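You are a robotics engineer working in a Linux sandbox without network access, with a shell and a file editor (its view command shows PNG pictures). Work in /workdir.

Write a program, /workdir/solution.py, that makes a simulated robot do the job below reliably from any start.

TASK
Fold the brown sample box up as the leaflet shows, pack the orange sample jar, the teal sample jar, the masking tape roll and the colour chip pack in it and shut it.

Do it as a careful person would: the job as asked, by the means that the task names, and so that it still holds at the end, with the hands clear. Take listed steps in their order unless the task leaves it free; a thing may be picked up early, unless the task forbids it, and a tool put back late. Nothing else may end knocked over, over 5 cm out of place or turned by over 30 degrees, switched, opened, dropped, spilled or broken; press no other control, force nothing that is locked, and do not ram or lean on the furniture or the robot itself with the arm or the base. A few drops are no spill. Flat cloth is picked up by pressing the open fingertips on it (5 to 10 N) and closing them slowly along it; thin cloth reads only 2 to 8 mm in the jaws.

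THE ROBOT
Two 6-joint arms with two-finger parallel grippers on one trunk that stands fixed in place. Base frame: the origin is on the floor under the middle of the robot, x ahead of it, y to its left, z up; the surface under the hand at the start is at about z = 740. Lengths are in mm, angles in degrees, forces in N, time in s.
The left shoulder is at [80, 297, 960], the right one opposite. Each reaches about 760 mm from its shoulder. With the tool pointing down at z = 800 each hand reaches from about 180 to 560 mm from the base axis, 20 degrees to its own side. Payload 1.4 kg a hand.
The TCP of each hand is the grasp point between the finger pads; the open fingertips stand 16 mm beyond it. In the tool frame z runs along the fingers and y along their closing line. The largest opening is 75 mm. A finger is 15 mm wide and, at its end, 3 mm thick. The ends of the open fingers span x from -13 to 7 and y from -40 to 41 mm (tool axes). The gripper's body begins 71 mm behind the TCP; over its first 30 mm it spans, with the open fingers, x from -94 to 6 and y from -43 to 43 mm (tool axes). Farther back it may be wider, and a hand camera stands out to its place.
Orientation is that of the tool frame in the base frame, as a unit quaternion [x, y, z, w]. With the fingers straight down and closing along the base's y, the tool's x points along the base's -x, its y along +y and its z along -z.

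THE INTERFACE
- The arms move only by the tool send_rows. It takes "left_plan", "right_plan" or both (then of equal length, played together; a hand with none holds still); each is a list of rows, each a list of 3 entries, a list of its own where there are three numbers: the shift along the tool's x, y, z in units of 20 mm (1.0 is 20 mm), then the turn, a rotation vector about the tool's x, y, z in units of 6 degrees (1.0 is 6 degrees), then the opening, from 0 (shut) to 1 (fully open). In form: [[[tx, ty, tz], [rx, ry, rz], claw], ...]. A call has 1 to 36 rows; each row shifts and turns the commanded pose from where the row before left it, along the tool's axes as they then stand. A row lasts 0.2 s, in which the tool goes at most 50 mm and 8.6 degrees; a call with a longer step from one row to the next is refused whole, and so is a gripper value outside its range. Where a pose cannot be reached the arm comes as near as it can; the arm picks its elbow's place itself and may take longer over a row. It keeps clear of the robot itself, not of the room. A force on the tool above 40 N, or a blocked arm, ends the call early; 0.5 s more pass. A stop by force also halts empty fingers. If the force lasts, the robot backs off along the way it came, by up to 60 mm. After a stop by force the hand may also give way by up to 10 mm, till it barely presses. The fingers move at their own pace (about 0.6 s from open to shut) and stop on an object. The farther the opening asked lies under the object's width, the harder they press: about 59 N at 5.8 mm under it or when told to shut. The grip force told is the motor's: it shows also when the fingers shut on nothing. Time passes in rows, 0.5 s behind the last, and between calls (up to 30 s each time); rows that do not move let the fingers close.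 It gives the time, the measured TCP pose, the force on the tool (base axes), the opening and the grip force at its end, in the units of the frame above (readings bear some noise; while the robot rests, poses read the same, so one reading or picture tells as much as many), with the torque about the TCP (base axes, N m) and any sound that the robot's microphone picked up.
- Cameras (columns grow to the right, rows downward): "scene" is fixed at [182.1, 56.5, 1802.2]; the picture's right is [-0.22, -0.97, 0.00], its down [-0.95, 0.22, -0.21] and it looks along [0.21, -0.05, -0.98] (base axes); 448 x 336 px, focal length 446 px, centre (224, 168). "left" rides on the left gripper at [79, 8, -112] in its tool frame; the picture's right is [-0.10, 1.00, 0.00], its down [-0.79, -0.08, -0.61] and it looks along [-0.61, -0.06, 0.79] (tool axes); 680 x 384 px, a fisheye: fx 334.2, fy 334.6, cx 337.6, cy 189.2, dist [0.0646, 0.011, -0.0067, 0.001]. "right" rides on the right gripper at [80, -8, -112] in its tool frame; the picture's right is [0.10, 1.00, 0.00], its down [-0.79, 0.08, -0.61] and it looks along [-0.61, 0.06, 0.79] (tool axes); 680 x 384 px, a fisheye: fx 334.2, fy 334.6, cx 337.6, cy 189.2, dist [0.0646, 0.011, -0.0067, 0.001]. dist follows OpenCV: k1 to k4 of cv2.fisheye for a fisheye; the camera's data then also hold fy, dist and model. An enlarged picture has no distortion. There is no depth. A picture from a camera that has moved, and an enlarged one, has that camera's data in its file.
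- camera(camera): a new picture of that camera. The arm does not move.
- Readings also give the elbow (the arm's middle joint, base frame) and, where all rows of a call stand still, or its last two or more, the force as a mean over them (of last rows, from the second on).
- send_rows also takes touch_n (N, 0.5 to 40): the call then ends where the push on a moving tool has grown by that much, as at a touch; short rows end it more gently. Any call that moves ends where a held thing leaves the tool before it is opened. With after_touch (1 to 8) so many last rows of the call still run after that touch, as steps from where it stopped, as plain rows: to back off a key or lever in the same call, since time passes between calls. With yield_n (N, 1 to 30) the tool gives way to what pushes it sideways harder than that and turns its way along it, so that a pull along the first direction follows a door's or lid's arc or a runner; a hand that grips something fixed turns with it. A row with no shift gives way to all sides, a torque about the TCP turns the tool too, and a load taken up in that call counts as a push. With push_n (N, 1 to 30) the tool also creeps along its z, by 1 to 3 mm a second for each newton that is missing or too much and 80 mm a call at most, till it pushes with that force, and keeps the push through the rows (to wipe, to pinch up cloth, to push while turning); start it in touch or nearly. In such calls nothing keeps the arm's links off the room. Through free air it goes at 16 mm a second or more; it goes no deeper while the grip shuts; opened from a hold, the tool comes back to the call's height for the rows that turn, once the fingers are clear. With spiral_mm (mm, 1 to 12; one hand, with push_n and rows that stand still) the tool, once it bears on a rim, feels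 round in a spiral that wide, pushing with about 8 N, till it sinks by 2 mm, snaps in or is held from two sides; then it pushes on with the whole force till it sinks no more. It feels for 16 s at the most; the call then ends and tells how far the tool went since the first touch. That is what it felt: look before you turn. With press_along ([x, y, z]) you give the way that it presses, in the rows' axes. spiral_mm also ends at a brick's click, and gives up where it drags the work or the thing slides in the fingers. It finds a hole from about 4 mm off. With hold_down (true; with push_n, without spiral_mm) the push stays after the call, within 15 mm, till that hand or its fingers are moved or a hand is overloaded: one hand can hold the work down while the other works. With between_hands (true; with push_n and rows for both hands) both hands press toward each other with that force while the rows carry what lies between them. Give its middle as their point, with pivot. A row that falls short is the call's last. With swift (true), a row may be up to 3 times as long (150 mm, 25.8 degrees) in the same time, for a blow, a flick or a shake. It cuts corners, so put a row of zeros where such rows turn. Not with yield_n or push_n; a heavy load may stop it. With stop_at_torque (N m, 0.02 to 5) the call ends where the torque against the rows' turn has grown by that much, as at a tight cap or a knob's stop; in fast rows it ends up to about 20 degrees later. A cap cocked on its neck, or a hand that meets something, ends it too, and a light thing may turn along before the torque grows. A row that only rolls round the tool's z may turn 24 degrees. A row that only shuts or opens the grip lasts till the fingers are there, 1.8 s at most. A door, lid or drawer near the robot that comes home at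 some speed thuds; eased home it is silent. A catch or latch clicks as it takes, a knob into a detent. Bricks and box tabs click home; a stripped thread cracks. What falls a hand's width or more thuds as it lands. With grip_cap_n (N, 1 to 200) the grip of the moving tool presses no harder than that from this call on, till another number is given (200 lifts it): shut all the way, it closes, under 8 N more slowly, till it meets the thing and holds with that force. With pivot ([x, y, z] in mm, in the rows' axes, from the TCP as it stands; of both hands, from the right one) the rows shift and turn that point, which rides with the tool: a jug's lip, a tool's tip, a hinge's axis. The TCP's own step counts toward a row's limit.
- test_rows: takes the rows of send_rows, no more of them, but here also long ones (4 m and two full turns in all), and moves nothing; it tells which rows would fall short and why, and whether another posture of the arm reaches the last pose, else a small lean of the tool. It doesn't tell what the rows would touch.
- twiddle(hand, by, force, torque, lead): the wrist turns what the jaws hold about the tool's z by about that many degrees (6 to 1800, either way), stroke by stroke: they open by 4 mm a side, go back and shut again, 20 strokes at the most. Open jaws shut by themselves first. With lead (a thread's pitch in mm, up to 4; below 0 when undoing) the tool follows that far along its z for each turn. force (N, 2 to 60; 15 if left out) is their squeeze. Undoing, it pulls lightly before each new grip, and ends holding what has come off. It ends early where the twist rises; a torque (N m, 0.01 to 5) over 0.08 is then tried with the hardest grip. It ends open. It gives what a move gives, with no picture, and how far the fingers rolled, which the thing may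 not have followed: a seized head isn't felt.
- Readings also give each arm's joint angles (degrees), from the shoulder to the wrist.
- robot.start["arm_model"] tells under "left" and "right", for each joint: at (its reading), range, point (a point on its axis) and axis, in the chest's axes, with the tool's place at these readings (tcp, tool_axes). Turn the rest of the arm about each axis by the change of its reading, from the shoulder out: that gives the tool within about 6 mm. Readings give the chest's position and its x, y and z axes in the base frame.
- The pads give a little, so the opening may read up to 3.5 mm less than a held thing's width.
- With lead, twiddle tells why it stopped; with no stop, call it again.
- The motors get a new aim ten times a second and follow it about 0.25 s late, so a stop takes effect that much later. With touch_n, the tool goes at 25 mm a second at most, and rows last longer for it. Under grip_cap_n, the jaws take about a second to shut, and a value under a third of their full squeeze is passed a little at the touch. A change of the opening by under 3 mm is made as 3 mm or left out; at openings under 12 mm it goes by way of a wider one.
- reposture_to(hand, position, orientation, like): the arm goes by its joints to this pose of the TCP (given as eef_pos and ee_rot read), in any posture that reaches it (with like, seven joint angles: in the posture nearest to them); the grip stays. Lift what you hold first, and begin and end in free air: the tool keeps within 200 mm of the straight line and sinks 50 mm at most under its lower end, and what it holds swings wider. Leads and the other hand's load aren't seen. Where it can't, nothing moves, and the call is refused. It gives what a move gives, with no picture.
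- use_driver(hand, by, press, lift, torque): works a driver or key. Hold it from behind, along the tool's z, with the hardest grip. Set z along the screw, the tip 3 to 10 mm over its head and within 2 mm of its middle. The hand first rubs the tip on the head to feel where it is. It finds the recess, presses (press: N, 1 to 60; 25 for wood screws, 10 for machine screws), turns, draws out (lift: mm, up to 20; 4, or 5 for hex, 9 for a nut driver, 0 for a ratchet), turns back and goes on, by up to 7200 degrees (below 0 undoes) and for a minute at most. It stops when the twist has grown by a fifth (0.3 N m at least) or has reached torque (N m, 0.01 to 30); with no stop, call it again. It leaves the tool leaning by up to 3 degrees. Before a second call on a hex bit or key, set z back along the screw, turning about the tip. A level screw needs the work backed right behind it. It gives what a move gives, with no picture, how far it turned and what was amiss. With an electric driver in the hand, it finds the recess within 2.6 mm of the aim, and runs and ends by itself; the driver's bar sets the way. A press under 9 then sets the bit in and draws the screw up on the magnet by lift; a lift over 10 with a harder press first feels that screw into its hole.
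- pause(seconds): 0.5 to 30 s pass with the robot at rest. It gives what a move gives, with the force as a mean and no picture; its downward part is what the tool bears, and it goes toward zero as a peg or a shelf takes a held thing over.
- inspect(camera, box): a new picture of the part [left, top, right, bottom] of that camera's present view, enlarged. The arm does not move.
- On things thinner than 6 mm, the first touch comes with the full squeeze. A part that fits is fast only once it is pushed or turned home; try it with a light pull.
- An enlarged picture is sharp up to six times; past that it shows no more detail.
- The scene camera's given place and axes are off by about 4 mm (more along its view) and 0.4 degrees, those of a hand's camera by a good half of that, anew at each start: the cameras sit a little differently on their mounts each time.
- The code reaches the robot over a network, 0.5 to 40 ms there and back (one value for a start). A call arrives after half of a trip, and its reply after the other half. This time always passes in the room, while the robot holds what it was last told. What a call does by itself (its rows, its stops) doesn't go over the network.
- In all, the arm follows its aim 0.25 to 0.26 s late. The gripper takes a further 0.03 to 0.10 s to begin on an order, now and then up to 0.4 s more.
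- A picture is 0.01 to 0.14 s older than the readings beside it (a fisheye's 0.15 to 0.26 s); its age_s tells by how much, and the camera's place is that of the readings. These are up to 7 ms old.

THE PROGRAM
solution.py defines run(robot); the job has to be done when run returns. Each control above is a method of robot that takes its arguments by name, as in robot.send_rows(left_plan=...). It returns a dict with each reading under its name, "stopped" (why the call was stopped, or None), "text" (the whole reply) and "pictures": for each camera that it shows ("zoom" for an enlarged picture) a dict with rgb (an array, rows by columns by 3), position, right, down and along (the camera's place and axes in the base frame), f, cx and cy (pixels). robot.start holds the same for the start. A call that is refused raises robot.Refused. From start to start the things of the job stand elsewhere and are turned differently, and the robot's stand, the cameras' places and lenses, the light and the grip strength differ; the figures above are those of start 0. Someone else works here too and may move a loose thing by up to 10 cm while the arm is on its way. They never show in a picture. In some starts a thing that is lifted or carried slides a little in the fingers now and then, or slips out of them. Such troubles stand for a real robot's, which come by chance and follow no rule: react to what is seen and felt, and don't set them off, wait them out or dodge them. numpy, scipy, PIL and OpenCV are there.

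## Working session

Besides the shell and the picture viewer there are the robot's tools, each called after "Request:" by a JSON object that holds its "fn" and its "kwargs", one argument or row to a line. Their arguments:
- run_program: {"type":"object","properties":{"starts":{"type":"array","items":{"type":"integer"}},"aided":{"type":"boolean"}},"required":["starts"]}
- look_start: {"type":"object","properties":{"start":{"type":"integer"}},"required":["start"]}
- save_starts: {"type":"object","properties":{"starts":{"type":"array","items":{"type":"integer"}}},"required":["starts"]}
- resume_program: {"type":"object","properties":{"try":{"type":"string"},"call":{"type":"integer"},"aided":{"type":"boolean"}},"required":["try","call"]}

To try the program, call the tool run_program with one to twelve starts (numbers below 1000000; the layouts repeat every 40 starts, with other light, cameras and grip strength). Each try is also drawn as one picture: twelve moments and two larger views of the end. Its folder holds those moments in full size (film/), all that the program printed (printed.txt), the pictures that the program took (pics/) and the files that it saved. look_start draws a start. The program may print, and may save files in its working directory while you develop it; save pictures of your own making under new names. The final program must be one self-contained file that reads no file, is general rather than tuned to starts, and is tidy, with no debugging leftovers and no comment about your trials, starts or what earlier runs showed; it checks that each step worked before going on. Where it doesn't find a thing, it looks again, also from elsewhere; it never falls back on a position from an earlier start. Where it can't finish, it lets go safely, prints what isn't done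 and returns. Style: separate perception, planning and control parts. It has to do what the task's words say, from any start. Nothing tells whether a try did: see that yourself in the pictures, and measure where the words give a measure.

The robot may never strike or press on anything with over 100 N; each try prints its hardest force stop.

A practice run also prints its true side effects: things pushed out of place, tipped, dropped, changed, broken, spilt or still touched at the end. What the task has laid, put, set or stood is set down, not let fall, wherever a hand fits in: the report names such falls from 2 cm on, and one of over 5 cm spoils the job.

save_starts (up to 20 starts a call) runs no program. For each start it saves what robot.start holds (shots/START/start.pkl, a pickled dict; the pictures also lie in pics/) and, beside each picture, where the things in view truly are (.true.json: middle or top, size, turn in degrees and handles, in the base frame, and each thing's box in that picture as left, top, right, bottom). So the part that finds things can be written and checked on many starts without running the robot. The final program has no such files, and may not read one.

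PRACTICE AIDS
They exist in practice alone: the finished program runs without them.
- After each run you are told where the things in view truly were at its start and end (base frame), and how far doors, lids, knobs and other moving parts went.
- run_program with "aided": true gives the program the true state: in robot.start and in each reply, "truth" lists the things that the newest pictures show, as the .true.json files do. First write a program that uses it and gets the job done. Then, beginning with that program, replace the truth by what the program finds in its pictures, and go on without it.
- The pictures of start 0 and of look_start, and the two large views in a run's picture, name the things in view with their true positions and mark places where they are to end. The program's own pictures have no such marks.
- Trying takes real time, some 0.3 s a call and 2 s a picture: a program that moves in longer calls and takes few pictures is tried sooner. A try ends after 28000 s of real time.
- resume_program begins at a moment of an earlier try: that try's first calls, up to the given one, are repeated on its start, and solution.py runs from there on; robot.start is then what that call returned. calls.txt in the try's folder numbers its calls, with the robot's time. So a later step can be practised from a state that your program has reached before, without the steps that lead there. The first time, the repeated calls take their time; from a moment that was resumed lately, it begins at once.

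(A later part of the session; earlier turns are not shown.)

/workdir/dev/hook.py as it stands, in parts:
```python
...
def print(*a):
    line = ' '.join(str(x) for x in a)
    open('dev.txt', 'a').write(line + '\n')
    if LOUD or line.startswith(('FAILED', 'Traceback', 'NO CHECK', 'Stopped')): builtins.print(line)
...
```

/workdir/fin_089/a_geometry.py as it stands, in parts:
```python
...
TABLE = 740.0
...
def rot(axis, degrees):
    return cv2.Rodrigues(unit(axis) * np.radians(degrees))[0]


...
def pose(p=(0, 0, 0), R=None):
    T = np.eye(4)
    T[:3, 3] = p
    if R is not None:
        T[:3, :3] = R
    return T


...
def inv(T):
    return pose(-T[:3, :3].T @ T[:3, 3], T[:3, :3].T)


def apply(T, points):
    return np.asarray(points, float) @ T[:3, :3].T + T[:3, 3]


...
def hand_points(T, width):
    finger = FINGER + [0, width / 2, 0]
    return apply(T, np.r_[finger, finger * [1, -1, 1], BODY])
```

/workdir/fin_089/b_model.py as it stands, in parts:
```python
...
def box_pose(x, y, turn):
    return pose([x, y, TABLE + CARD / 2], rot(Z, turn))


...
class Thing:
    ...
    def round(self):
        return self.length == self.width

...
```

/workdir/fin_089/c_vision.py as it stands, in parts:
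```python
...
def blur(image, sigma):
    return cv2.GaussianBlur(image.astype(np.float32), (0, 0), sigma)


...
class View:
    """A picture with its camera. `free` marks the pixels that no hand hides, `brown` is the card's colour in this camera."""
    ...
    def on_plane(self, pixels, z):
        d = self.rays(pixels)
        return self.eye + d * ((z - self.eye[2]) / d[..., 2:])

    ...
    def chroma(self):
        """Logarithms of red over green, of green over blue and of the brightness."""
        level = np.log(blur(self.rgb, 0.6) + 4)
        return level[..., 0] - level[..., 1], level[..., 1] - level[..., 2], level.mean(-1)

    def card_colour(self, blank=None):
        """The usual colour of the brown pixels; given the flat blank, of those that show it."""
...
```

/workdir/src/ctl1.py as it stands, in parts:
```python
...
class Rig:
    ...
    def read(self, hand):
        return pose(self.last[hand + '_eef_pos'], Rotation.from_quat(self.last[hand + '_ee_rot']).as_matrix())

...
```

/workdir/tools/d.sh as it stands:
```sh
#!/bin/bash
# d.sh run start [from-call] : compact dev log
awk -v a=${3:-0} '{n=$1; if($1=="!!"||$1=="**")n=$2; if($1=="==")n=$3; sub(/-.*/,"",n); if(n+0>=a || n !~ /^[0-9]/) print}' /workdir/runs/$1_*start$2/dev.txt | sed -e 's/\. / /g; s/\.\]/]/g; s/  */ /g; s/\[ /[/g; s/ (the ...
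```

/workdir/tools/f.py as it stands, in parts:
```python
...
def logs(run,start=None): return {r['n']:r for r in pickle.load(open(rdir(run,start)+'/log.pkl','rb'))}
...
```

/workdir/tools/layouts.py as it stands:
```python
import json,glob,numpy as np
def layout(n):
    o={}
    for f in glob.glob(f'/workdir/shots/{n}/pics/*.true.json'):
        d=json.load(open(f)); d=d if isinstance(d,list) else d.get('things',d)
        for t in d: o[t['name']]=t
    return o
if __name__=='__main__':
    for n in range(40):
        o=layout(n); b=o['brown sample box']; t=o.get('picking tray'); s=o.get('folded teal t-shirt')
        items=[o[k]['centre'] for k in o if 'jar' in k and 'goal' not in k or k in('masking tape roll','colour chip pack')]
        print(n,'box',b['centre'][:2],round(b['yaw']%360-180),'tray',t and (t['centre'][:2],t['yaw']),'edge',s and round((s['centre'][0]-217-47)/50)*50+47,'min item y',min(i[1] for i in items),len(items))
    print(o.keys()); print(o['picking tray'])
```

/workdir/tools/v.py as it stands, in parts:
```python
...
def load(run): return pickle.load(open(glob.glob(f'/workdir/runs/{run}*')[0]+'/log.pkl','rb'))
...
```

```bash
cd /workdir; W=128 tools/d.sh 089 49 | grep -v heldleft | awk '/fold_front/{f=1} f' | cut -c1-128 | head -170
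```

```text
== CK 368 t 772 next fold_front real 954
368-380 carry [410 -220 -5] room 13 cost 0 al 0.93/163 [-2.5 2.1 -1.5 0.5] 
383 see 0.94 [407 -219 -5] err [-11 -3 0] near 86/86 far 89/88
387 see 0.91 [415 -217 -5] err [-3 -1 -0] 
388-397 pin room 44 cost 0 al 0.90/194 [-7 -2.5 -1.2 0.7] 
397-407 raise_front 76 room 48 cost 0 al 0.96/96 [-2.5 -1.5 -2.2 -0.1] 
414 see 0.91 [408 -221 -5] err [-9 -1 0] front 50/51 inner 23/23 nfe 85/86 ffe 87/86
418 see 0.92 [414 -223 -5] err [-3 -3 -0] 
419-428 pin room 44 cost 0 al 0.87/195 [-6.5 -0.2 -1.3 0.7] 
428-453 roll_over room 12 cost 0 al 0.84/117 [-4 -2 -2.8 -0.8] 
458-469 lock room 14 cost 0 al 0.89/118 [-5.8 -3 1.9 0 ] 
 !! 473 heard: click, click
483 see 0.94 [408 -226 -5] err [-8 -3 -0] 
== CK 484 t 989 next fold_wings real 1219
484-498 crease far wing (24, 6.5) room 15 cost 0 al 0.95/91 [-2.1 -0.5 0.9 0.5] 
501 see 0.95 [407 -230 -5] err [-8 -4 0] fw 19/18
501-518 stand far wing 149 room 13 cost 0 al 0.98/104 [-1.7 0.8 0.2 0.6] 
521 see 0.95 [418 -239 -5] err [-8 -5 -1] fw 90/89
== CK 522 t 1064 next fold_wings real 1303
522-534 carry [410 -140 5] room 38 cost 0 al 0.90/131 [-1.3 3.9 -0.2 0.1] 
537 see 0.94 [411 -138 5] err [-8 -3 -0] near 87/90 far 91/89
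537-551 crease near wing (24, 6.5) room 12 cost 0 al 0.98/109 [-0.4 -1.5 -1.7 -0.4] 
554 see 0.95 [410 -139 5] err [-10 -4 1] nw 20/22
554-570 stand near wing 149 room 19 cost 7 al 0.98/81 [-1.3 -0.5 -1.8 -0.6] 
573 see 0.95 [395 -136 5] err [-9 -2 1] nw 70/71
573-584 carry [400 -140 0] room 28 cost 0 al 0.93/132 [1.8 4 -0.5 -0.4] 
587 see 0.92 [402 -137 -1] err [-8 0 0] near 89/89 far 90/89
587-600 overfold near wing 149 room 12 cost 2 al 0.90/114 [-1.5 -3.7 -1.7 0.2] 
603 see 0.97 [401 -139 -0] err [-9 -2 1] nw 91/92
== CK 604 t 1229 next fold_wings real 1492
== CK 605 t 1230 next fold_flap real 1492
605-617 crease flap (24, 6.5) room 41 cost 1 al 0.97/181 [-2.9 -1.1 -1.9 0.2] 
620 see 0.98 [401 -137 -0] err [-9 -5 1] flap 21/21
620-636 stand flap 100 room 33 cost 0 al 0.97/185 [-1.9 1 -3 0.1] 
639 see 0.97 [409 -145 -1] err [-8 -5 -0] flap 60/60
== CK 640 t 1294 next fold_flap real 1568
== CK 641 t 1294 next raise_lid real 1568
645 see 0.94 [416 -141 -2] err [-1 -1 -1] 
645-655 hold room 13 cost 2 al 0.93/320 [-0.8 0.6 -2.6 -0.4] 
658 see 0.95 [408 -141 -1] err [-9 -2 0] lid -1/0 flap 60/60 back 1/-0
658-671 lift_lid room 24 cost 2 al 0.96/235 [-1 -0.4 -4.8 0 ] 
671 RAISED the box could not be made out
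679 see 0.87 [406 -146 -1] err [-11 -2 -0] front 91/90 inner 180/179? back 21/23 lid 2/-1 flap 61/60 far 90/89 fw 90/89 ffe 90/9
679-689 carry [410 -150 -5] room 38 cost 0 al 0.94/133 [2.2 4 0.3 -0.1] 
692 see 0.93 [416 -148 -4] err [-8 -3 -0] near 88/90 far 93/89
696 see 0.87 [421 -147 -5] err [-3 -2 -1] 
696-706 hold room 12 cost 0 al 0.89/310 [1.8 1.8 -1.9 -0.2] 
709 see 0.92 [415 -145 -4] err [-9 -3 1] lid -0/-1 flap 59/60 back 23/23
709-717 push_lid room 23 cost 2 al 0.63/91 [-0.8 2.6 1 -0.2] 
724 see 0.92 [416 -144 -4] err [-9 -3 -0] back 41/41 lid 2/3 flap 59/58
== CK 725 t 1468 next pack real 1787
729 thing orange 1.00 [459 223] [-0.8 -0.3] 0 uv [15 369]
729 thing teal s 0.99 [470 148] [-2.3 -0.3] 0 uv [31 295]
729 thing maskin 0.54 [548 232] [-1.3 -3.3] 0 uv [103 385]
729 thing colour 0.98 [558 160] [-2.8 -0.3] 0 uv [119 314]
732 thing maskin 0.55 [548 232] [-1.3 -3.3] 0 uv [103 385]
735 thing maskin 0.19 [440 -214] [-109.3 -448.7] 0 uv [29 -67]
738 thing maskin 0.98 [552 242] [3.3 7 ] 0 uv [91 382]
741 thing maskin 1.00 [551 231] [1.5 -3.7] 0 uv [90 371]
742-755 carry [410 -60 -5] room 39 cost 0 al 0.62/141 [-8.3 -3.9 -3.6 0.2] 
758 see 0.89 [403 -69 -5] err [-8 -1 -0] near 89/90 far 90/89
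762 thing orange 0.99 [459 223] [-0.6 -0 ] 0 uv [28 296]
767 did left rating 11 tilt 20 w 38.9
777 did left rating 11 tilt 20 w 50.8
767-777 place left 20 room 13 cost 1 al 0.89/128 [4.4 1.1 0.1 -0.2] 
779 thing orange 0.96 [414 -112] [-1.8 -0.9] 0 uv [15 -42]
782 thing teal s 0.98 [470 145] [-2.1 -3 ] 0 uv [46 219]
787 did left rating 12 tilt 0 w 38.5
798 did left rating 8 tilt 0 w 50.8
787-798 place left 0 room 13 cost 4 al 0.79/162 [4.6 -0.9 0.6 -0.6] 
800 thing teal s 0.89 [353 -106] [-4.7 -0.7] 0 uv [-46 -41]
803 thing maskin 1.00 [549 229] [0.3 -6.5] 0 uv [117 310]
810 did left rating 11 tilt 10 w 54.0
822 did left rating 11 tilt 10 w 65.2
810-822 place left -10 room 15 cost 1 al 0.80/141 [5.9 0.6 0.4 -0.8] 
824 thing maskin 0.17 [465 -93] [-80.7 -328.8] 0 uv [64 -18]
827 thing maskin 0.22 [512 -215] [-33.7 -451.3] 0 uv [122 -135]
830 thing maskin 0.65 [545 232] [-1.3 -4.3] 0 uv [112 313]
833 thing maskin 0.99 [546 232] [0.4 -4 ] 0 uv [114 313]
838 did left rating 11 tilt 10 w 54.0
850 did left rating 11 tilt 10 w 64.8
838-850 place left -10 room 15 cost 1 al 0.74/143 [7.2 0.2 -0.3 -1.1] 
852 thing maskin 0.18 [361 -58] [-180.6 -294.2] 0 uv [-43 7]
855 thing maskin 0.20 [476 -121] [-66.1 -356.7] 0 uv [77 -45]
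858 thing maskin 0.68 [542 232] [-0.3 -4.3] 0 uv [109 313]
861 thing maskin 0.99 [543 232] [1.4 -4 ] 0 uv [111 313]
866 did left rating 11 tilt 10 w 54.0
878 did left rating 11 tilt 10 w 64.8
866-878 place left -10 room 15 cost 1 al 0.70/143 [7.5 0.2 -0.3 -1.1] 
880 thing maskin 0.17 [364 -103] [-175.4 -339.3] 0 uv [-36 -38]
883 thing maskin 0.20 [513 -217] [-26.4 -452.8] 0 uv [123 -137]
886 thing maskin 0.64 [537 232] [-1.8 -4.3] 0 uv [105 312]
889 thing maskin 0.99 [540 233] [1.4 -2.5] 0 uv [108 314]
894 did left rating 11 tilt 10 w 54.0
904 did left rating 11 tilt 10 w 64.8
894-904 place left -10 room 15 cost 1 al 0.81/137 [7 -0.5 1.1 -1.1] 
906 thing maskin 0.19 [394 -77] [-142.7 -314.3] 0 uv [-8 -9]
909 thing maskin 0.19 [479 -120] [-58.2 -357.3] 0 uv [80 -44]
912 thing maskin 0.62 [536 232] [-1.3 -5.3] 0 uv [103 312]
915 thing maskin 0.99 [537 233] [0.4 -3.5] 0 uv [105 314]
920 did left rating 11 tilt 10 w 54.0
932 did left rating 11 tilt 10 w 64.8
920-932 place left -10 room 15 cost 1 al 0.75/141 [7.4 0.3 -0.2 -1.1] 
934 thing maskin 0.17 [467 -93] [-64.7 -330.3] 0 uv [66 -18]
937 thing maskin 0.23 [514 -219] [-17.7 -455.8] 0 uv [125 -139]
940 thing maskin 0.65 [531 233] [-0.8 -3.8] 0 uv [98 313]
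943 thing maskin 0.99 [533 233] [0.9 -3.5] 0 uv [100 313]
948 did left rating 11 tilt 10 w 54.0
960 did left rating 11 tilt 10 w 64.8
948-960 place left -10 room 15 cost 1 al 0.78/136 [9.2 -1.8 1.4 -1.3] 
962 thing maskin 0.19 [364 -107] [-166 -343.6] 0 uv [-36 -41]
965 thing maskin 0.23 [514 -217] [-15.5 -454.1] 0 uv [125 -137]
968 thing maskin 0.67 [528 233] [-1.8 -3.8] 0 uv [95 313]
971 thing colour 1.00 [560 155] [-1.1 -4.5] 0 uv [134 238]
975 did left rating 11 tilt 20 w 35.3
987 did left rating 5 tilt 20 w 48.2
975-987 place left 20 room 16 cost 7 al 0.70/116 [5.1 -4 -2.2 -0.4] 
989 thing colour 1.06 [371 -45] [-1.6 -1.3] 0 uv [-34 21]
993 see 0.92 [406 -73 -6] err [-9 -2 0] 
995 thing orange 0.86 [409 -116] [-8.5 -3.2] 0 uv [8 -43]
995 thing teal s 0.79 [351 -110] [-9 -4.2] 0 uv [-51 -43]
995 thing maskin 0.24 [432 -107] [-98 -344.2] 0 uv [29 -31]
995 thing colour 0.77 [364 -46] [-8.5 -1.7] 0 uv [-44 23]
999 thing maskin 1.00 [529 236] [-0.6 -1 ] 0 uv [91 320]
999 RAISED the masking tape roll could not be put in the box
1003 see 0.93 [403 -73 -6] err [-12 -2 0] front 90/90 inner 180/179? back 36/39 lid 5/2 flap 59/58 far 91/89 fw 89/89 ffe 90/90?
1007 thing maskin 1.00 [531 233] [1.2 -3.8] 0 uv [98 317]
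1013 did left rating 11 tilt 10 w 54.0
1025 did left rating 11 tilt 10 w 64.8
1013-1025 place left -10 room 14 cost 1 al 0.80/140 [9.2 0.9 0.9 -1.3] 
1027 thing maskin 0.27 [364 -61] [-164.2 -298.7] 0 uv [-40 8]
1030 thing maskin 0.21 [513 -218] [-15.2 -455.7] 0 uv [123 -133]
1033 thing maskin 0.68 [525 233] [-2.8 -4.8] 0 uv [92 317]
1036 thing maskin 0.99 [528 235] [0.4 -3 ] 0 uv [95 319]
1042 did left rating 11 tilt 10 w 54.0
1053 did left rating 11 tilt 10 w 64.8
1042-1053 place left -10 room 14 cost 1 al 0.76/142 [9.4 1.1 0.9 -1.2] 
1055 thing maskin 0.24 [364 -100] [-160.5 -338.2] 0 uv [-36 -31]
1058 thing maskin 0.21 [353 -89] [-172 -327.2] 0 uv [-48 -21]
1061 thing maskin 0.70 [522 235] [-2.8 -3.3] 0 uv [89 318]
1064 thing maskin 0.99 [525 235] [0.4 -3 ] 0 uv [92 318]
1071 did left rating 11 tilt 10 w 52.2
1081 did left rating 11 tilt 10 w 65.2
1071-1081 place left -10 room 14 cost 1 al 0.76/147 [9.3 1.3 1.2 -1.2] 
1083 thing maskin 0.95 [457 -50] [0.5 -1.3] 0 uv [51 28]
1087 see 0.89 [405 -71 -6] err [-10 -0 0] 
1089 thing orange 0.70 [410 -116] [-8.1 -3.2] 0 uv [9 -44]
1089 thing teal s 0.74 [350 -109] [-10.1 -2.7] 0 uv [-51 -42]
1089 thing maskin 0.31 [425 -166] [-31.1 -116.7] 0 uv [29 -92]
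1089 thing colour 0.84 [363 -46] [-9.6 -1.7] 0 uv [-44 22]
1093 thing maskin 0.99 [455 -49] [-1.2 -0.1] 0 uv [47 27]
== CK 1095 t 2193 next shut real 2490
1095-1105 carry [410 -120 -5] room 39 cost 0 al 0.95/129 [0.7 2.1 0.7 -0.5] 
1108 see 0.90 [412 -120 -5] err [-7 -4 -0] near 89/90 far 92/89
1109-1118 backstop room 46 cost 0 al 0.88/170 [4.3 -0 -2 -0.5] 
1118-1127 lower_lid room 17 cost 0 al 0.80/112 [-4.4 -2.3 -1.1 1.3] 
1133 see 0.89 [425 -122 0] err [-3 -4 -2] lid 67/67 flap 99/58
 flap [74.6 71.8] true [101.6 89.1] L [7.8 126.9 63.7] back 90
1136 see 0.87 [423 -121 0] err [-5 -3 -2] lid 67/67 flap 84/58
 flap [86 76.5] true [101.6 89.1] L [5.7 104.9 63.9] back 90
1139 see 0.88 [423 -123 0] err [-5 -5 -2] lid 66/65 flap 73/73
 flap [91.3 86.8] true [92.8 86.3] L [4.1 91.8 62.6] back 90
1142 see 0.91 [422 -123 -0] err [-6 -5 -2] lid 63/62 flap 90/90
 flap [78.8 88.3] true [80.2 87.1] L [4.2 79.3 63.9] back 90
1145 see 0.91 [422 -122 0] err [-6 -6 -2] lid 62/61 flap 96/96
 flap [73.1 89.8] true [74.4 88.5] L [4.3 73.6 65.2] back 90
1156 see 0.98 [418 -108 4] err [-7 1 -0] back 85/88 lid 94/95 flap 90/85
== CK 1157 t 2316 next end real 2640
cpu 180 real 2643
```

```bash
cd /workdir; cat > tmp/shirt.py <<'E'
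exec(open('tools/f.py').read())
run,start=sys.argv[1],int(sys.argv[2])
d=json.load(open(glob.glob(f'/workdir/shots/{start%40}/pics/*scene.true.json')[0]))
d=d if isinstance(d,list) else d['things']
S=[t for t in d if 'shirt' in t['name']]
for t in S: print(t['centre'],t['size'],t['yaw'],t['foot_top_z'])
L=logs(run,f'start{start}')
out=[]
for n,r in L.items():
    x=r['arms']['left']
    for key in ('at',):
        P=hand_points(x[key],x['width']); best=1e9
        for t in S:
            p=apply(inv(pose(t['centre'],rot(Z,t['yaw']))),P)
            best=min(best,(abs(p)-np.array(t['size'])/2).max(1).min())
        if best<25: out.append((n,round(best),apply(x[key],[0,0,16]).round().tolist(),x[key][:3,0].round(1).tolist()))
for o in out[:int(sys.argv[3]) if len(sys.argv)>3 else 25]: print(o)
E
python3 tmp/shirt.py 089 49; python3 tmp/shirt.py 089 80 12; for i in 0 1 2 3 4 5 6 7 8 9 10 11 12 13 14 15 16 17 18 19 20 21 22 23 24 25 26 27 28 29 30 31 32 33 34 35 36 37 38 39; do python3 - $i <<'E'
import json,glob,sys
i=sys.argv[1]
d=json.load(open(glob.glob(f'/workdir/shots/{i}/pics/*scene.true.json')[0]))
d=d if isinstance(d,list) else d['things']
S=[t for t in d if 'shirt' in t['name']]; T=[t for t in d if 'tray' in t['name']]
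print(i,[ (t['centre'],t['yaw']) for t in S][-1:],[(t['centre'][:2],t['yaw']) for t in T],end=' | ' if int(i)%2==0 else '\n')
E
done
```

```text
[514.0, 428.0, 792.0] [189.0, 229.0, 21.0] -90.0 [782.0, 802.0]
(805, 3, [549.0, 225.0, 752.0], [-0.2, -1.0, 0.2])
(806, 1, [547.0, 225.0, 749.0], [-0.2, -1.0, 0.2])
(807, 0, [547.0, 225.0, 748.0], [-0.2, -1.0, 0.2])
(808, 0, [548.0, 225.0, 749.0], [-0.2, -1.0, 0.2])
(809, 0, [551.0, 225.0, 749.0], [-0.2, -1.0, 0.2])
(835, 2, [545.0, 229.0, 750.0], [-0.2, -1.0, 0.2])
(836, 1, [546.0, 228.0, 749.0], [-0.2, -1.0, 0.2])
(837, 1, [546.0, 227.0, 750.0], [-0.2, -1.0, 0.2])
(863, 3, [544.0, 228.0, 752.0], [-0.2, -1.0, 0.2])
(864, 1, [543.0, 227.0, 749.0], [-0.2, -1.0, 0.2])
(865, 0, [540.0, 227.0, 749.0], [-0.2, -1.0, 0.2])
(891, 2, [541.0, 229.0, 751.0], [-0.2, -1.0, 0.2])
(892, -2, [540.0, 229.0, 747.0], [-0.2, -1.0, 0.2])
(893, -2, [537.0, 229.0, 747.0], [-0.2, -1.0, 0.2])
(917, 1, [538.0, 229.0, 750.0], [-0.2, -1.0, 0.2])
(918, -2, [536.0, 229.0, 747.0], [-0.2, -1.0, 0.2])
(919, -1, [535.0, 230.0, 747.0], [-0.2, -1.0, 0.2])
(945, 2, [534.0, 229.0, 751.0], [-0.2, -1.0, 0.2])
(946, 0, [533.0, 230.0, 749.0], [-0.2, -1.0, 0.2])
(947, 0, [532.0, 230.0, 748.0], [-0.2, -1.0, 0.2])
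(1009, 3, [533.0, 228.0, 752.0], [-0.2, -1.0, 0.2])
(1010, 1, [532.0, 228.0, 750.0], [-0.2, -1.0, 0.2])
(1011, 0, [531.0, 228.0, 749.0], [-0.2, -1.0, 0.2])
(1012, -1, [527.0, 229.0, 748.0], [-0.2, -1.0, 0.2])
(1038, 2, [531.0, 230.0, 751.0], [-0.2, -1.0, 0.2])
[414.0, 478.0, 792.0] [189.0, 229.0, 21.0] -90.0 [782.0, 802.0]
[427.0, 477.0, 771.0] [189.0, 229.0, 21.0] -89.0 [758.0, 783.0]
[418.0, 480.0, 750.0] [189.0, 229.0, 21.0] -91.0 [738.0, 762.0]
(873, 25, [425.0, 304.0, 747.0], [-0.9, -0.0, -0.3])
(918, 0, [523.0, 298.0, 753.0], [-0.2, -1.0, 0.2])
(919, -2, [523.0, 297.0, 751.0], [-0.2, -1.0, 0.2])
(920, -3, [522.0, 296.0, 750.0], [-0.2, -1.0, 0.2])
(921, -4, [521.0, 296.0, 749.0], [-0.2, -1.0, 0.2])
(922, -5, [518.0, 296.0, 748.0], [-0.2, -1.0, 0.2])
0 [([418.0, 480.0, 750.0], -91.0)] [([482.0, 263.0], -90.0)] | 1 [([418.0, 280.0, 750.0], -91.0)] []
2 [([514.0, 478.0, 792.0], -90.0)] [([473.0, 209.0], -94.0)] | 3 [] [([335.0, 110.0], -92.0)]
4 [([477.0, 427.0, 771.0], -89.0)] [([419.0, 177.0], -95.0)] | 5 [([568.0, 430.0, 750.0], -91.0)] []
6 [] [([376.0, 213.0], -76.0)] | 7 [([518.0, 430.0, 750.0], -91.0)] []
8 [([427.0, 377.0, 771.0], -89.0)] [([370.0, 141.0], -79.0)] | 9 [([514.0, 428.0, 792.0], -90.0)] []
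10 [] [([535.0, 49.0], -96.0)] | 11 [([414.0, 328.0, 792.0], -90.0)] [([402.0, 78.0], -86.0)]
12 [([577.0, 377.0, 771.0], -89.0)] [] | 13 [] [([360.0, 178.0], -86.0)]
14 [([468.0, 430.0, 750.0], -91.0)] [] | 15 [([518.0, 380.0, 750.0], -91.0)] []
16 [([427.0, 427.0, 771.0], -89.0)] [([430.0, 182.0], -100.0)] | 17 [([368.0, 480.0, 750.0], -91.0)] [([355.0, 193.0], -87.0)]
18 [] [([400.0, 170.0], -87.0)] | 19 [([418.0, 430.0, 750.0], -91.0)] []
20 [([368.0, 280.0, 750.0], -91.0)] [] | 21 [([418.0, 330.0, 750.0], -91.0)] []
22 [([468.0, 430.0, 750.0], -91.0)] [] | 23 [([418.0, 330.0, 750.0], -91.0)] []
24 [([518.0, 380.0, 750.0], -91.0)] [([478.0, 132.0], -84.0)] | 25 [([418.0, 330.0, 750.0], -91.0)] [([383.0, 85.0], -85.0)]
26 [([468.0, 330.0, 750.0], -91.0)] [] | 27 [([477.0, 377.0, 771.0], -89.0)] [([418.0, 120.0], -68.0)]
28 [([364.0, 428.0, 792.0], -90.0)] [([419.0, 188.0], -103.0)] | 29 [([527.0, 327.0, 771.0], -89.0)] [([496.0, 88.0], -102.0)]
30 [([518.0, 330.0, 750.0], -91.0)] [] | 31 [] [([417.0, 111.0], -88.0)]
32 [([418.0, 330.0, 750.0], -91.0)] [] | 33 [([418.0, 480.0, 750.0], -91.0)] []
34 [([518.0, 380.0, 750.0], -91.0)] [] | 35 [([468.0, 380.0, 750.0], -91.0)] []
36 [([518.0, 430.0, 750.0], -91.0)] [] | 37 [] [([404.0, 142.0], -86.0)]
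38 [([464.0, 478.0, 792.0], -90.0)] [([425.0, 218.0], -79.0)] | 39 [([477.0, 427.0, 771.0], -89.0)] [([461.0, 186.0], -104.0)]
```

```bash
cd /workdir; cat tools/v.py | head -30; sed -n 1,30p tools/layouts.py; ls shots | wc -l; ls -d runs/*/ | wc -l; ls runs/089_start66 runs/089_start66/pics | head -30
```

```text
import pickle,sys,glob,json,time
for _f in ('a_geometry','b_model','c_vision'): exec(open(f'/workdir/fin/{_f}.py').read())
np.set_printoptions(precision=2,suppress=True,linewidth=200)
def load(run): return pickle.load(open(glob.glob(f'/workdir/runs/{run}*')[0]+'/log.pkl','rb'))
def tcp(st,h): return pose(st[h+'_eef_pos'],Rotation.from_quat(st[h+'_ee_rot']).as_matrix())
NAMES = {'right side': 'near', 'left side': 'far', 'front wall': 'front', 'wall top': 'top', 'inner wall': 'inner', 'back wall': 'back', 'lid': 'lid', 'tuck flap': 'flap'}
def myname(n): n=n.replace('brown sample box ',''); return NAMES.get(n) or n.replace('right', 'near').replace('left', 'far').replace('lid wing', 'wing').replace('lid ', '')
def overlay(view,box,fit=None):
    im=view.rgb[:,:,::-1].copy(); im[view.free<0.5]//=2; im=cv2.resize(im,None,fx=2,fy=2,interpolation=cv2.INTER_CUBIC)
    m=Marks(view,box)
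    for p,fl in zip(m.pixel,m.kind): cv2.circle(im,tuple(((p*2+0.5)*8).astype(int)),10,[(0,255,0),(255,255,0),(255,0,255)][fl],-1,cv2.LINE_AA,3)
    return im
def grid(ims,cols,out='/workdir/tmp/a.png',sc=1):
    ims=[cv2.resize(i,None,fx=sc,fy=sc,interpolation=cv2.INTER_AREA if sc<1 else cv2.INTER_CUBIC) for i in ims]
    ims=[np.dstack([i]*3) if i.ndim==2 else i for i in ims]
    H=max(i.shape[0] for i in ims);W=max(i.shape[1] for i in ims)
    o=[cv2.copyMakeBorder(i,0,H-i.shape[0],0,W-i.shape[1],0) for i in ims]
    while len(o)%cols:o.append(o[0]*0)
    cv2.imwrite(out,np.vstack([np.hstack(o[i:i+cols]) for i in range(0,len(o),cols)]))
import json,glob,numpy as np
def layout(n):
    o={}
    for f in glob.glob(f'/workdir/shots/{n}/pics/*.true.json'):
        d=json.load(open(f)); d=d if isinstance(d,list) else d.get('things',d)
        for t in d: o[t['name']]=t
    return o
if __name__=='__main__':
    for n in range(40):
        o=layout(n); b=o['brown sample box']; t=o.get('picking tray'); s=o.get('folded teal t-shirt')
        items=[o[k]['centre'] for k in o if 'jar' in k and 'goal' not in k or k in('masking tape roll','colour chip pack')]
        print(n,'box',b['centre'][:2],round(b['yaw']%360-180),'tray',t and (t['centre'][:2],t['yaw']),'edge',s and round((s['centre'][0]-217-47)/50)*50+47,'min item y',min(i[1] for i in items),len(items))
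    print(o.keys()); print(o['picking tray'])
40
121
runs/089_start66:
calls.txt
dev.txt
film
film.png
fits.pkl
log.pkl
pics
printed.txt
solution.py
table.pkl

runs/089_start66/pics:
000_left.json
000_left.png
000_right.json
000_right.png
000_scene.json
000_scene.png
003_right.json
003_right.png
007_right.json
007_right.png
011_right.json
011_right.png
015_right.json
015_right.png
018_right.json
018_right.png
022_scene.json
```

Request:
{"fn": "save_starts", "kwargs": {
  "starts": [1000,1001,1002,1003,1004,1005,1006,1007,1008,1009,1010,1011,1012,1013,1014,1015,1016,1017,1018,1019]
}}

```text
shots/1000: start.pkl, pics/000_scene.true.json, pics/000_right.true.json, pics/000_left.true.json
shots/1001: start.pkl, pics/000_scene.true.json, pics/000_right.true.json, pics/000_left.true.json
shots/1002: start.pkl, pics/000_scene.true.json, pics/000_right.true.json, pics/000_left.true.json
shots/1003: start.pkl, pics/000_scene.true.json, pics/000_right.true.json, pics/000_left.true.json
shots/1004: start.pkl, pics/000_scene.true.json, pics/000_right.true.json, pics/000_left.true.json
shots/1005: start.pkl, pics/000_scene.true.json, pics/000_right.true.json, pics/000_left.true.json
shots/1006: start.pkl, pics/000_scene.true.json, pics/000_right.true.json, pics/000_left.true.json
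shots/1007: start.pkl, pics/000_scene.true.json, pics/000_right.true.json, pics/000_left.true.json
shots/1008: start.pkl, pics/000_scene.true.json, pics/000_right.true.json, pics/000_left.true.json
shots/1009: start.pkl, pics/000_scene.true.json, pics/000_right.true.json, pics/000_left.true.json
shots/1010: start.pkl, pics/000_scene.true.json, pics/000_right.true.json, pics/000_left.true.json
shots/1011: start.pkl, pics/000_scene.true.json, pics/000_right.true.json, pics/000_left.true.json
shots/1012: start.pkl, pics/000_scene.true.json, pics/000_right.true.json, pics/000_left.true.json
shots/1013: start.pkl, pics/000_scene.true.json, pics/000_right.true.json, pics/000_left.true.json
shots/1014: start.pkl, pics/000_scene.true.json, pics/000_right.true.json, pics/000_left.true.json
shots/1015: start.pkl, pics/000_scene.true.json, pics/000_right.true.json, pics/000_left.true.json
shots/1016: start.pkl, pics/000_scene.true.json, pics/000_right.true.json, pics/000_left.true.json
shots/1017: start.pkl, pics/000_scene.true.json, pics/000_right.true.json, pics/000_left.true.json
shots/1018: start.pkl, pics/000_scene.true.json, pics/000_right.true.json, pics/000_left.true.json
shots/1019: start.pkl, pics/000_scene.true.json, pics/000_right.true.json, pics/000_left.true.json
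```

Request:
{"fn": "save_starts", "kwargs": {
  "starts": [1020,1021,1022,1023,1024,1025,1026,1027,1028,1029,1030,1031,1032,1033,1034,1035,1036,1037,1038,1039]
}}

```text
shots/1020: start.pkl, pics/000_scene.true.json, pics/000_right.true.json, pics/000_left.true.json
shots/1021: start.pkl, pics/000_scene.true.json, pics/000_right.true.json, pics/000_left.true.json
shots/1022: start.pkl, pics/000_scene.true.json, pics/000_right.true.json, pics/000_left.true.json
shots/1023: start.pkl, pics/000_scene.true.json, pics/000_right.true.json, pics/000_left.true.json
shots/1024: start.pkl, pics/000_scene.true.json, pics/000_right.true.json, pics/000_left.true.json
shots/1025: start.pkl, pics/000_scene.true.json, pics/000_right.true.json, pics/000_left.true.json
shots/1026: start.pkl, pics/000_scene.true.json, pics/000_right.true.json, pics/000_left.true.json
shots/1027: start.pkl, pics/000_scene.true.json, pics/000_right.true.json, pics/000_left.true.json
shots/1028: start.pkl, pics/000_scene.true.json, pics/000_right.true.json, pics/000_left.true.json
shots/1029: start.pkl, pics/000_scene.true.json, pics/000_right.true.json, pics/000_left.true.json
shots/1030: start.pkl, pics/000_scene.true.json, pics/000_right.true.json, pics/000_left.true.json
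shots/1031: start.pkl, pics/000_scene.true.json, pics/000_right.true.json, pics/000_left.true.json
shots/1032: start.pkl, pics/000_scene.true.json, pics/000_right.true.json, pics/000_left.true.json
shots/1033: start.pkl, pics/000_scene.true.json, pics/000_right.true.json, pics/000_left.true.json
shots/1034: start.pkl, pics/000_scene.true.json, pics/000_right.true.json, pics/000_left.true.json
shots/1035: start.pkl, pics/000_scene.true.json, pics/000_right.true.json, pics/000_left.true.json
shots/1036: start.pkl, pics/000_scene.true.json, pics/000_right.true.json, pics/000_left.true.json
shots/1037: start.pkl, pics/000_scene.true.json, pics/000_right.true.json, pics/000_left.true.json
shots/1038: start.pkl, pics/000_scene.true.json, pics/000_right.true.json, pics/000_left.true.json
shots/1039: start.pkl, pics/000_scene.true.json, pics/000_right.true.json, pics/000_left.true.json
```

```bash
cd /workdir; cat > tmp/cast.py <<'E'
exec(open('tools/f.py').read())
np.set_printoptions(precision=3)
rows=[]
for n in list(range(40))+list(range(1000,1040)):
    st=pickle.load(open(f'shots/{n}/start.pkl','rb')); o=layout(n%40); b=o['brown sample box']; B=box_pose(*b['centre'][:2],b['yaw']-180)
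    for cam in ('scene','right'):
        v=View(st['pictures'][cam]); red,yel,light=v.chroma()
        r,c=np.indices(red.shape); P=v.on_plane(np.dstack([c,r]),TABLE); u,w,_=np.moveaxis(apply(inv(B),P),-1,0)
        m=(abs(u)<60)&(w>-300)&(w<150)&(light>3.9)
        if m.sum()<300: continue
        card=np.array([np.median(red[m]),np.median(yel[m]),np.median(light[m])])
        g=(P[...,0]>200)&(P[...,0]<750)&(abs(P[...,1])<600)&(light>4.2)&(abs(red)<0.25)&(abs(yel)<0.25)
        H,a,bb=np.histogram2d(red[g],yel[g],50,[[-.25,.25]]*2); H=blur(H,1.5); i,j=np.unravel_index(H.argmax(),H.shape)
        rows.append((n,cam=='right',*card,a[i]+.005,bb[j]+.005,*v.card_colour()))
R=np.array(rows)
for k in (0,1):
    S=R[R[:,1]==k]; print('cam',k,len(S))
    for name,x in (('card',S[:,2:5]),('grey',S[:,5:7]),('card-grey',S[:,2:4]-S[:,5:7]),('est-card',S[:,7:9]-S[:,2:4])):
        print(name,'mean',x.mean(0),'sd',x.std(0),'min',x.min(0),'max',x.max(0))
    print(S[np.argsort(S[:,2])[:4]]); print(S[np.argsort(-abs(S[:,7:9]-S[:,2:4]).max(1))[:4]])
E
python3 tmp/cast.py
```

```text
cam 0 80
card mean [0.189 0.29  4.865] sd [0.029 0.041 0.11 ] min [0.122 0.111 4.589] max [0.251 0.374 5.139]
grey mean [0.026 0.046] sd [0.031 0.034] min [-0.035 -0.025] max [0.155 0.245]
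card-grey mean [0.163 0.244] sd [0.025 0.044] min [-0.004 -0.012] max [0.18  0.278]
est-card mean [-0.02  -0.002] sd [0.038 0.036] min [-0.114 -0.183] max [0.037 0.168]
[[1032.       0.       0.122    0.116    4.72     0.065    0.075    0.159    0.284]
 [  17.       0.       0.131    0.255    4.986   -0.035    0.005    0.13     0.253]
 [   4.       0.       0.136    0.306    4.784   -0.035    0.045    0.137    0.306]
 [   1.       0.       0.136    0.256    4.851   -0.035    0.005    0.136    0.254]]
[[  32.       0.       0.251    0.363    4.868    0.085    0.105    0.137    0.18 ]
 [1032.       0.       0.122    0.116    4.72     0.065    0.075    0.159    0.284]
 [1022.       0.       0.161    0.111    4.937    0.065    0.025    0.148    0.251]
 [  37.       0.       0.22     0.374    4.699    0.045    0.115    0.119    0.327]]
cam 1 79
card mean [0.186 0.294 4.886] sd [0.031 0.033 0.094] min [0.082 0.205 4.677] max [0.248 0.378 5.104]
grey mean [0.025 0.054] sd [0.048 0.06 ] min [-0.075 -0.045] max [0.175 0.245]
card-grey mean [0.16  0.239] sd [0.046 0.069] min [-0.003 -0.003] max [0.183 0.274]
est-card mean [-0.001 -0.002] sd [0.009 0.012] min [-0.016 -0.01 ] max [0.077 0.098]
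[[  16.       1.       0.082    0.243    5.047    0.085    0.245    0.16     0.341]
 [1005.       1.       0.097    0.215    4.895   -0.075   -0.045    0.105    0.228]
 [1026.       1.       0.12     0.264    4.934   -0.055    0.015    0.119    0.263]
 [1028.       1.       0.131    0.262    4.939   -0.035    0.015    0.131    0.261]]
[[  16.       1.       0.082    0.243    5.047    0.085    0.245    0.16     0.341]
 [1007.       1.       0.248    0.378    4.983    0.085    0.125    0.232    0.373]
 [1005.       1.       0.097    0.215    4.895   -0.075   -0.045    0.105    0.228]
 [1000.       1.       0.17     0.282    4.865   -0.005    0.015    0.166    0.272]]
```

```bash
cd /workdir; W=128 tools/d.sh 089 117 | grep -v heldleft | awk '/next raise_lid/{f=1} f' | grep -v " thing \| did " | head -70
```

```text
== CK 812 t 1679 next raise_lid real 2499
812-824 carry [400 -200 -10] room 30 cost 0 al 0.96/169 [1.8 2.2 -0.4 0.2] 
827 see 0.95 [403 -194 -10] err [-3 -1 0] near 91/90 far 90/91
831 see 0.83 [407 -198 -10] err [1 -5 0] 
831-840 hold room 17 cost 2 al 0.86/327 [-0.9 0.6 -0.3 -0.3] 
843 see 0.91 [402 -193 -9] err [-4 -0 1] lid -1/0 flap 59/60 back 0/-0
843-856 lift_lid room 12 cost 1 al 0.87/244 [-1.5 0.6 -2.4 -0.5] 
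859 see 0.68 [402 -196 -10] err [-4 1 0] back 30/26? lid -5/-0? flap 63/60
862 see+ 0.70 [403 -200 -10] err [-3 -3 0] back 27/26 lid -1/-0 flap 60/60
862-870 push_lid room 8 cost 2 al 0.64/84 [-0.3 -1 -2.3 -0.3] 
877 see 0.95 [402 -197 -9] err [-5 -0 1] back 38/38 lid -1/-1 flap 59/60
== CK 878 t 1826 next pack real 2741
883-893 carry [370 -90 -10] room 25 cost 0 al 0.91/133 [0.6 2.1 0.2 -0.3] 
896 see 0.91 [377 -90 -11] err [-3 -1 -0] near 90/90 far 90/90
905-915 place left 20 room 17 cost 1 al 0.83/143 [4.8 -4.3 1.5 -0.3] 
925-936 place left 0 room 13 cost 4 al 0.87/163 [3.7 -4.1 0.4 -0.6] 
948-958 place left -10 room 16 cost 1 al 0.67/167 [4 -4.9 0.9 -0.8] 
969-980 place left 0 room 14 cost 0 al 0.98/232 [3.1 -3.6 -1.4 -0.8] 
986 see 0.86 [375 -89 -11] err [-5 0 0] 
== CK 994 t 2050 next shut real 2958
994-1004 carry [400 -160 -10] room 27 cost 0 al 0.94/133 [0.2 3.1 0.5 -0.3] 
1007 see 0.91 [401 -161 -10] err [-3 -2 -0] near 88/90 far 91/90
1008-1017 backstop room 48 cost 0 al 0.81/201 [0.9 -7.9 -3.9 0.1] 
1020 al 0.54/119 [-2.7 -4.3 3.1 -1.3]
1017-1020 lower_lid room 13 cost 0 al 0.54/119 [-2.7 -4.3 3.1 -1.3] STOPPED
1028 see 0.90 [400 -159 -10] err [-4 2 0] back 39/38 lid -2/-1 flap 65/60
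1031 see+ 0.97 [403 -156 -10] err [-1 5 0] back 36/38 lid 0/-1 flap 86/60?
1035 al 0.53/213 [1.1 -15.5 -4.6 -0.8]
1038 see 0.85 [402 -166 -10] err [-2 -5 -0] 
1032-1047 backstop room 48 cost 0 al 0.78/207 [-2.2 -5.2 -4 -0.1] 
1050 al 0.53/114 [-2.7 4 0.3 -0 ]
1047-1050 lower_lid room 11 cost 0 al 0.53/114 [-2.7 4 0.3 -0 ] STOPPED
1058 see 0.89 [399 -163 -10] err [-4 1 0] back 39/37 lid -2/-1 flap 65/60
1061 see+ 0.96 [402 -160 -10] err [-1 4 0] back 35/37 lid 1/-1 flap 86/60?
1062-1071 backstop room 47 cost 0 al 0.76/196 [-2.5 -13.6 -3.3 -0.6] 
1074 al 0.53/117 [-1.4 -2.4 -0.8 -0.4]
1071-1074 lower_lid room 12 cost 0 al 0.53/117 [-1.4 -2.4 -0.8 -0.4] STOPPED
1082 see 0.87 [399 -164 -10] err [-4 2 0] back 38/37 lid -2/-1 flap 65/60
1085 see+ 0.96 [401 -162 -10] err [-2 4 0] back 36/37 lid 1/-1 flap 86/60?
1086-1095 backstop room 49 cost 0 al 0.56/215 [0.7 -16.1 -4.6 -0.9] 
1098 al 0.50/121 [-2.7 -3.3 -3.1 0.1]
1095-1098 lower_lid room 11 cost 0 al 0.50/121 [-2.7 -3.3 -3.1 0.1] STOPPED
1106 see 0.90 [399 -165 -10] err [-4 1 0] back 38/37 lid -2/-1 flap 65/60
1109 see+ 0.96 [401 -162 -10] err [-2 4 0] back 35/37 lid 1/-1 flap 86/60?
1110-1119 backstop room 47 cost 0 al 0.74/194 [-2.5 -13.1 -3.1 -0.5] 
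1122 al 0.45/115 [-1.8 -2.6 -1 -0.2]
1119-1122 lower_lid room 11 cost 0 al 0.45/115 [-1.8 -2.6 -1 -0.2] STOPPED
1130 see 0.89 [399 -166 -10] err [-4 2 0] back 38/37 lid -2/-1 flap 65/60
1133 see+ 0.97 [401 -163 -10] err [-2 5 0] back 35/37 lid 1/-1 flap 86/60?
1133 RAISED the lid would not stay shut
1137 see 0.89 [397 -166 -10] err [-6 2 0] front 90/90 inner 180/179? back 38/37 lid -3/-1 flap 95/60? far 91/90 fw 105/1 ffe 90/
1138-1147 backstop room 46 cost 0 al 0.70/199 [-1.1 -10.2 -2.9 -0.7] 
1150 al 0.53/116 [-1.9 -2.3 -0.5 0 ]
1147-1150 lower_lid room 10 cost 0 al 0.53/116 [-1.9 -2.3 -0.5 0 ] STOPPED
1158 see 0.91 [398 -173 -9] err [-4 1 1] back 34/36 lid -1/-1 flap 63/60
1161 see+ 0.96 [400 -169 -10] err [-2 5 0] back 35/36 lid -0/-1 flap 86/60?
1162-1171 backstop room 46 cost 0 al 0.70/197 [-3.6 -13.2 -2.6 -0.6] 
1174 al 0.40/119 [-1.5 -13.1 3.6 -1.2]
1171-1174 lower_lid room 9 cost 0 al 0.40/119 [-1.5 -13.1 3.6 -1.2] STOPPED
1182 see 0.91 [397 -176 -9] err [-4 1 1] back 34/36 lid -1/-1 flap 65/60
1185 see+ 0.97 [399 -173 -9] err [-2 4 1] back 34/36 lid -0/-1 flap 86/60?
1186-1195 backstop room 46 cost 0 al 0.57/206 [-1.9 -12.2 -2.6 -0.6] 
1198 al 0.55/119 [-3.1 -2.5 -3.1 0.3]
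1195-1198 lower_lid room 8 cost 0 al 0.55/119 [-3.1 -2.5 -3.1 0.3] STOPPED
1206 see 0.91 [397 -179 -9] err [-3 0 1] back 34/35 lid -1/-1 flap 65/60
1209 see+ 0.98 [399 -175 -9] err [-1 4 1] back 34/35 lid -0/-1 flap 86/60?
1210-1219 backstop room 47 cost 0 al 0.61/216 [0.5 -16.1 -4.6 -0.7] 
1219-1228 lower_lid room 9 cost 2 al 0.60/115 [-2.8 -4.9 2.1 -0.9] 
1234 see 0.92 [410 -184 -3] err [-5 -9 0] lid 67/67 flap 60/60
 flap [99.8 89.7] true [101 85.8] L [3.3 116.3 65.9] back 90
```

```bash
cd /workdir; cat tools/ed.py; cat m.sh; sed -n 1,30p fin/a_geometry.py; sed -n 60,95p fin/b_model.py
```

```text
def edit(p,*pairs):
    s=open(p).read()
    for a,b in pairs:
        assert s.count(a)==1,(p,s.count(a),a[:70])
        s=s.replace(a,b)
    open(p,'w').write(s)
def between(p,a,b):
    s=open(p).read(); i=s.index(a); return s[i:s.index(b,i)]
A,B,C,D,E,F=['/workdir/fin/'+n+'.py' for n in ('a_geometry','b_model','c_vision','d_control','e_planning','f_job')]; H='/workdir/dev/hook.py'
#!/bin/bash
# m.sh [final] | m.sh 'python statements appended after the hook' [files]
cd /workdir
if [ "$1" = final ]; then cat fin/*.py > solution.py; else s="$1"; shift; (cat fin/*.py dev/hook.py "$@"; echo "$s") > solution.py; fi
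python3 -m py_compile solution.py
"""Folds a mailer box from its flat blank, packs four things from a tray into it and shuts it.

Lengths are in mm, angles in degrees, forces in N. The parts of this file: geometry, the model of
the box, perception, control of the arms, planning of hand poses, and the job itself.
"""
import contextlib
import copy
import functools
import itertools
import re

import cv2
import numpy as np
from scipy import ndimage
from scipy.optimize import least_squares
from scipy.spatial.transform import Rotation


class Failure(Exception):
    """A step of the job could not be done."""


# ---------------------------------------------------------------- geometry

X, Y, Z = np.eye(3)
TABLE = 740.0
PLATFORM = 152.0
OPEN = 75.0
TIP = 16.0
SIDE = {'left': 1, 'right': -1}
def rest_angle(held):
    """Where a crease springs back to after it was held at an angle."""
    return 0.68 * (held - 16)


def box_pose(x, y, turn):
    return pose([x, y, TABLE + CARD / 2], rot(Z, turn))


class Box:
    """Where the blank lies and how far each crease is folded. The inner wall's angle includes that of the narrow top.

    `swings` lists other angles that creases may have sprung to unseen; the hands keep clear of those too.
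    """

    def __init__(self, B, angles=(), swings=()):
        self.B, self.angles, self.swings = B, {**dict.fromkeys(HINGES, 0.0), **dict(angles)}, swings

    def changed(self, B=None, swings=None, **angles):
        return Box(self.B if B is None else B, {**self.angles, **angles}, self.swings if swings is None else swings)

    @property
    def place(self):
        return self.B[0, 3], self.B[1, 3], bearing(*self.B[:2, 0])

    def at(self, u, v, z=0.0):
        return apply(self.B, [u, v, z])

    def poses(self):
        poses, top = {'base': self.B}, max(0, 0.49 * (self.angles['inner'] - 20))
        angles = {**self.angles, 'top': top, 'inner': self.angles['inner'] - top}
        for name in HINGES:
            parent, point, axis, _ = PANELS[name]
            poses[name] = poses[parent] @ about(np.array([*point, 0.0]), axis, angles[name])
        return poses
```

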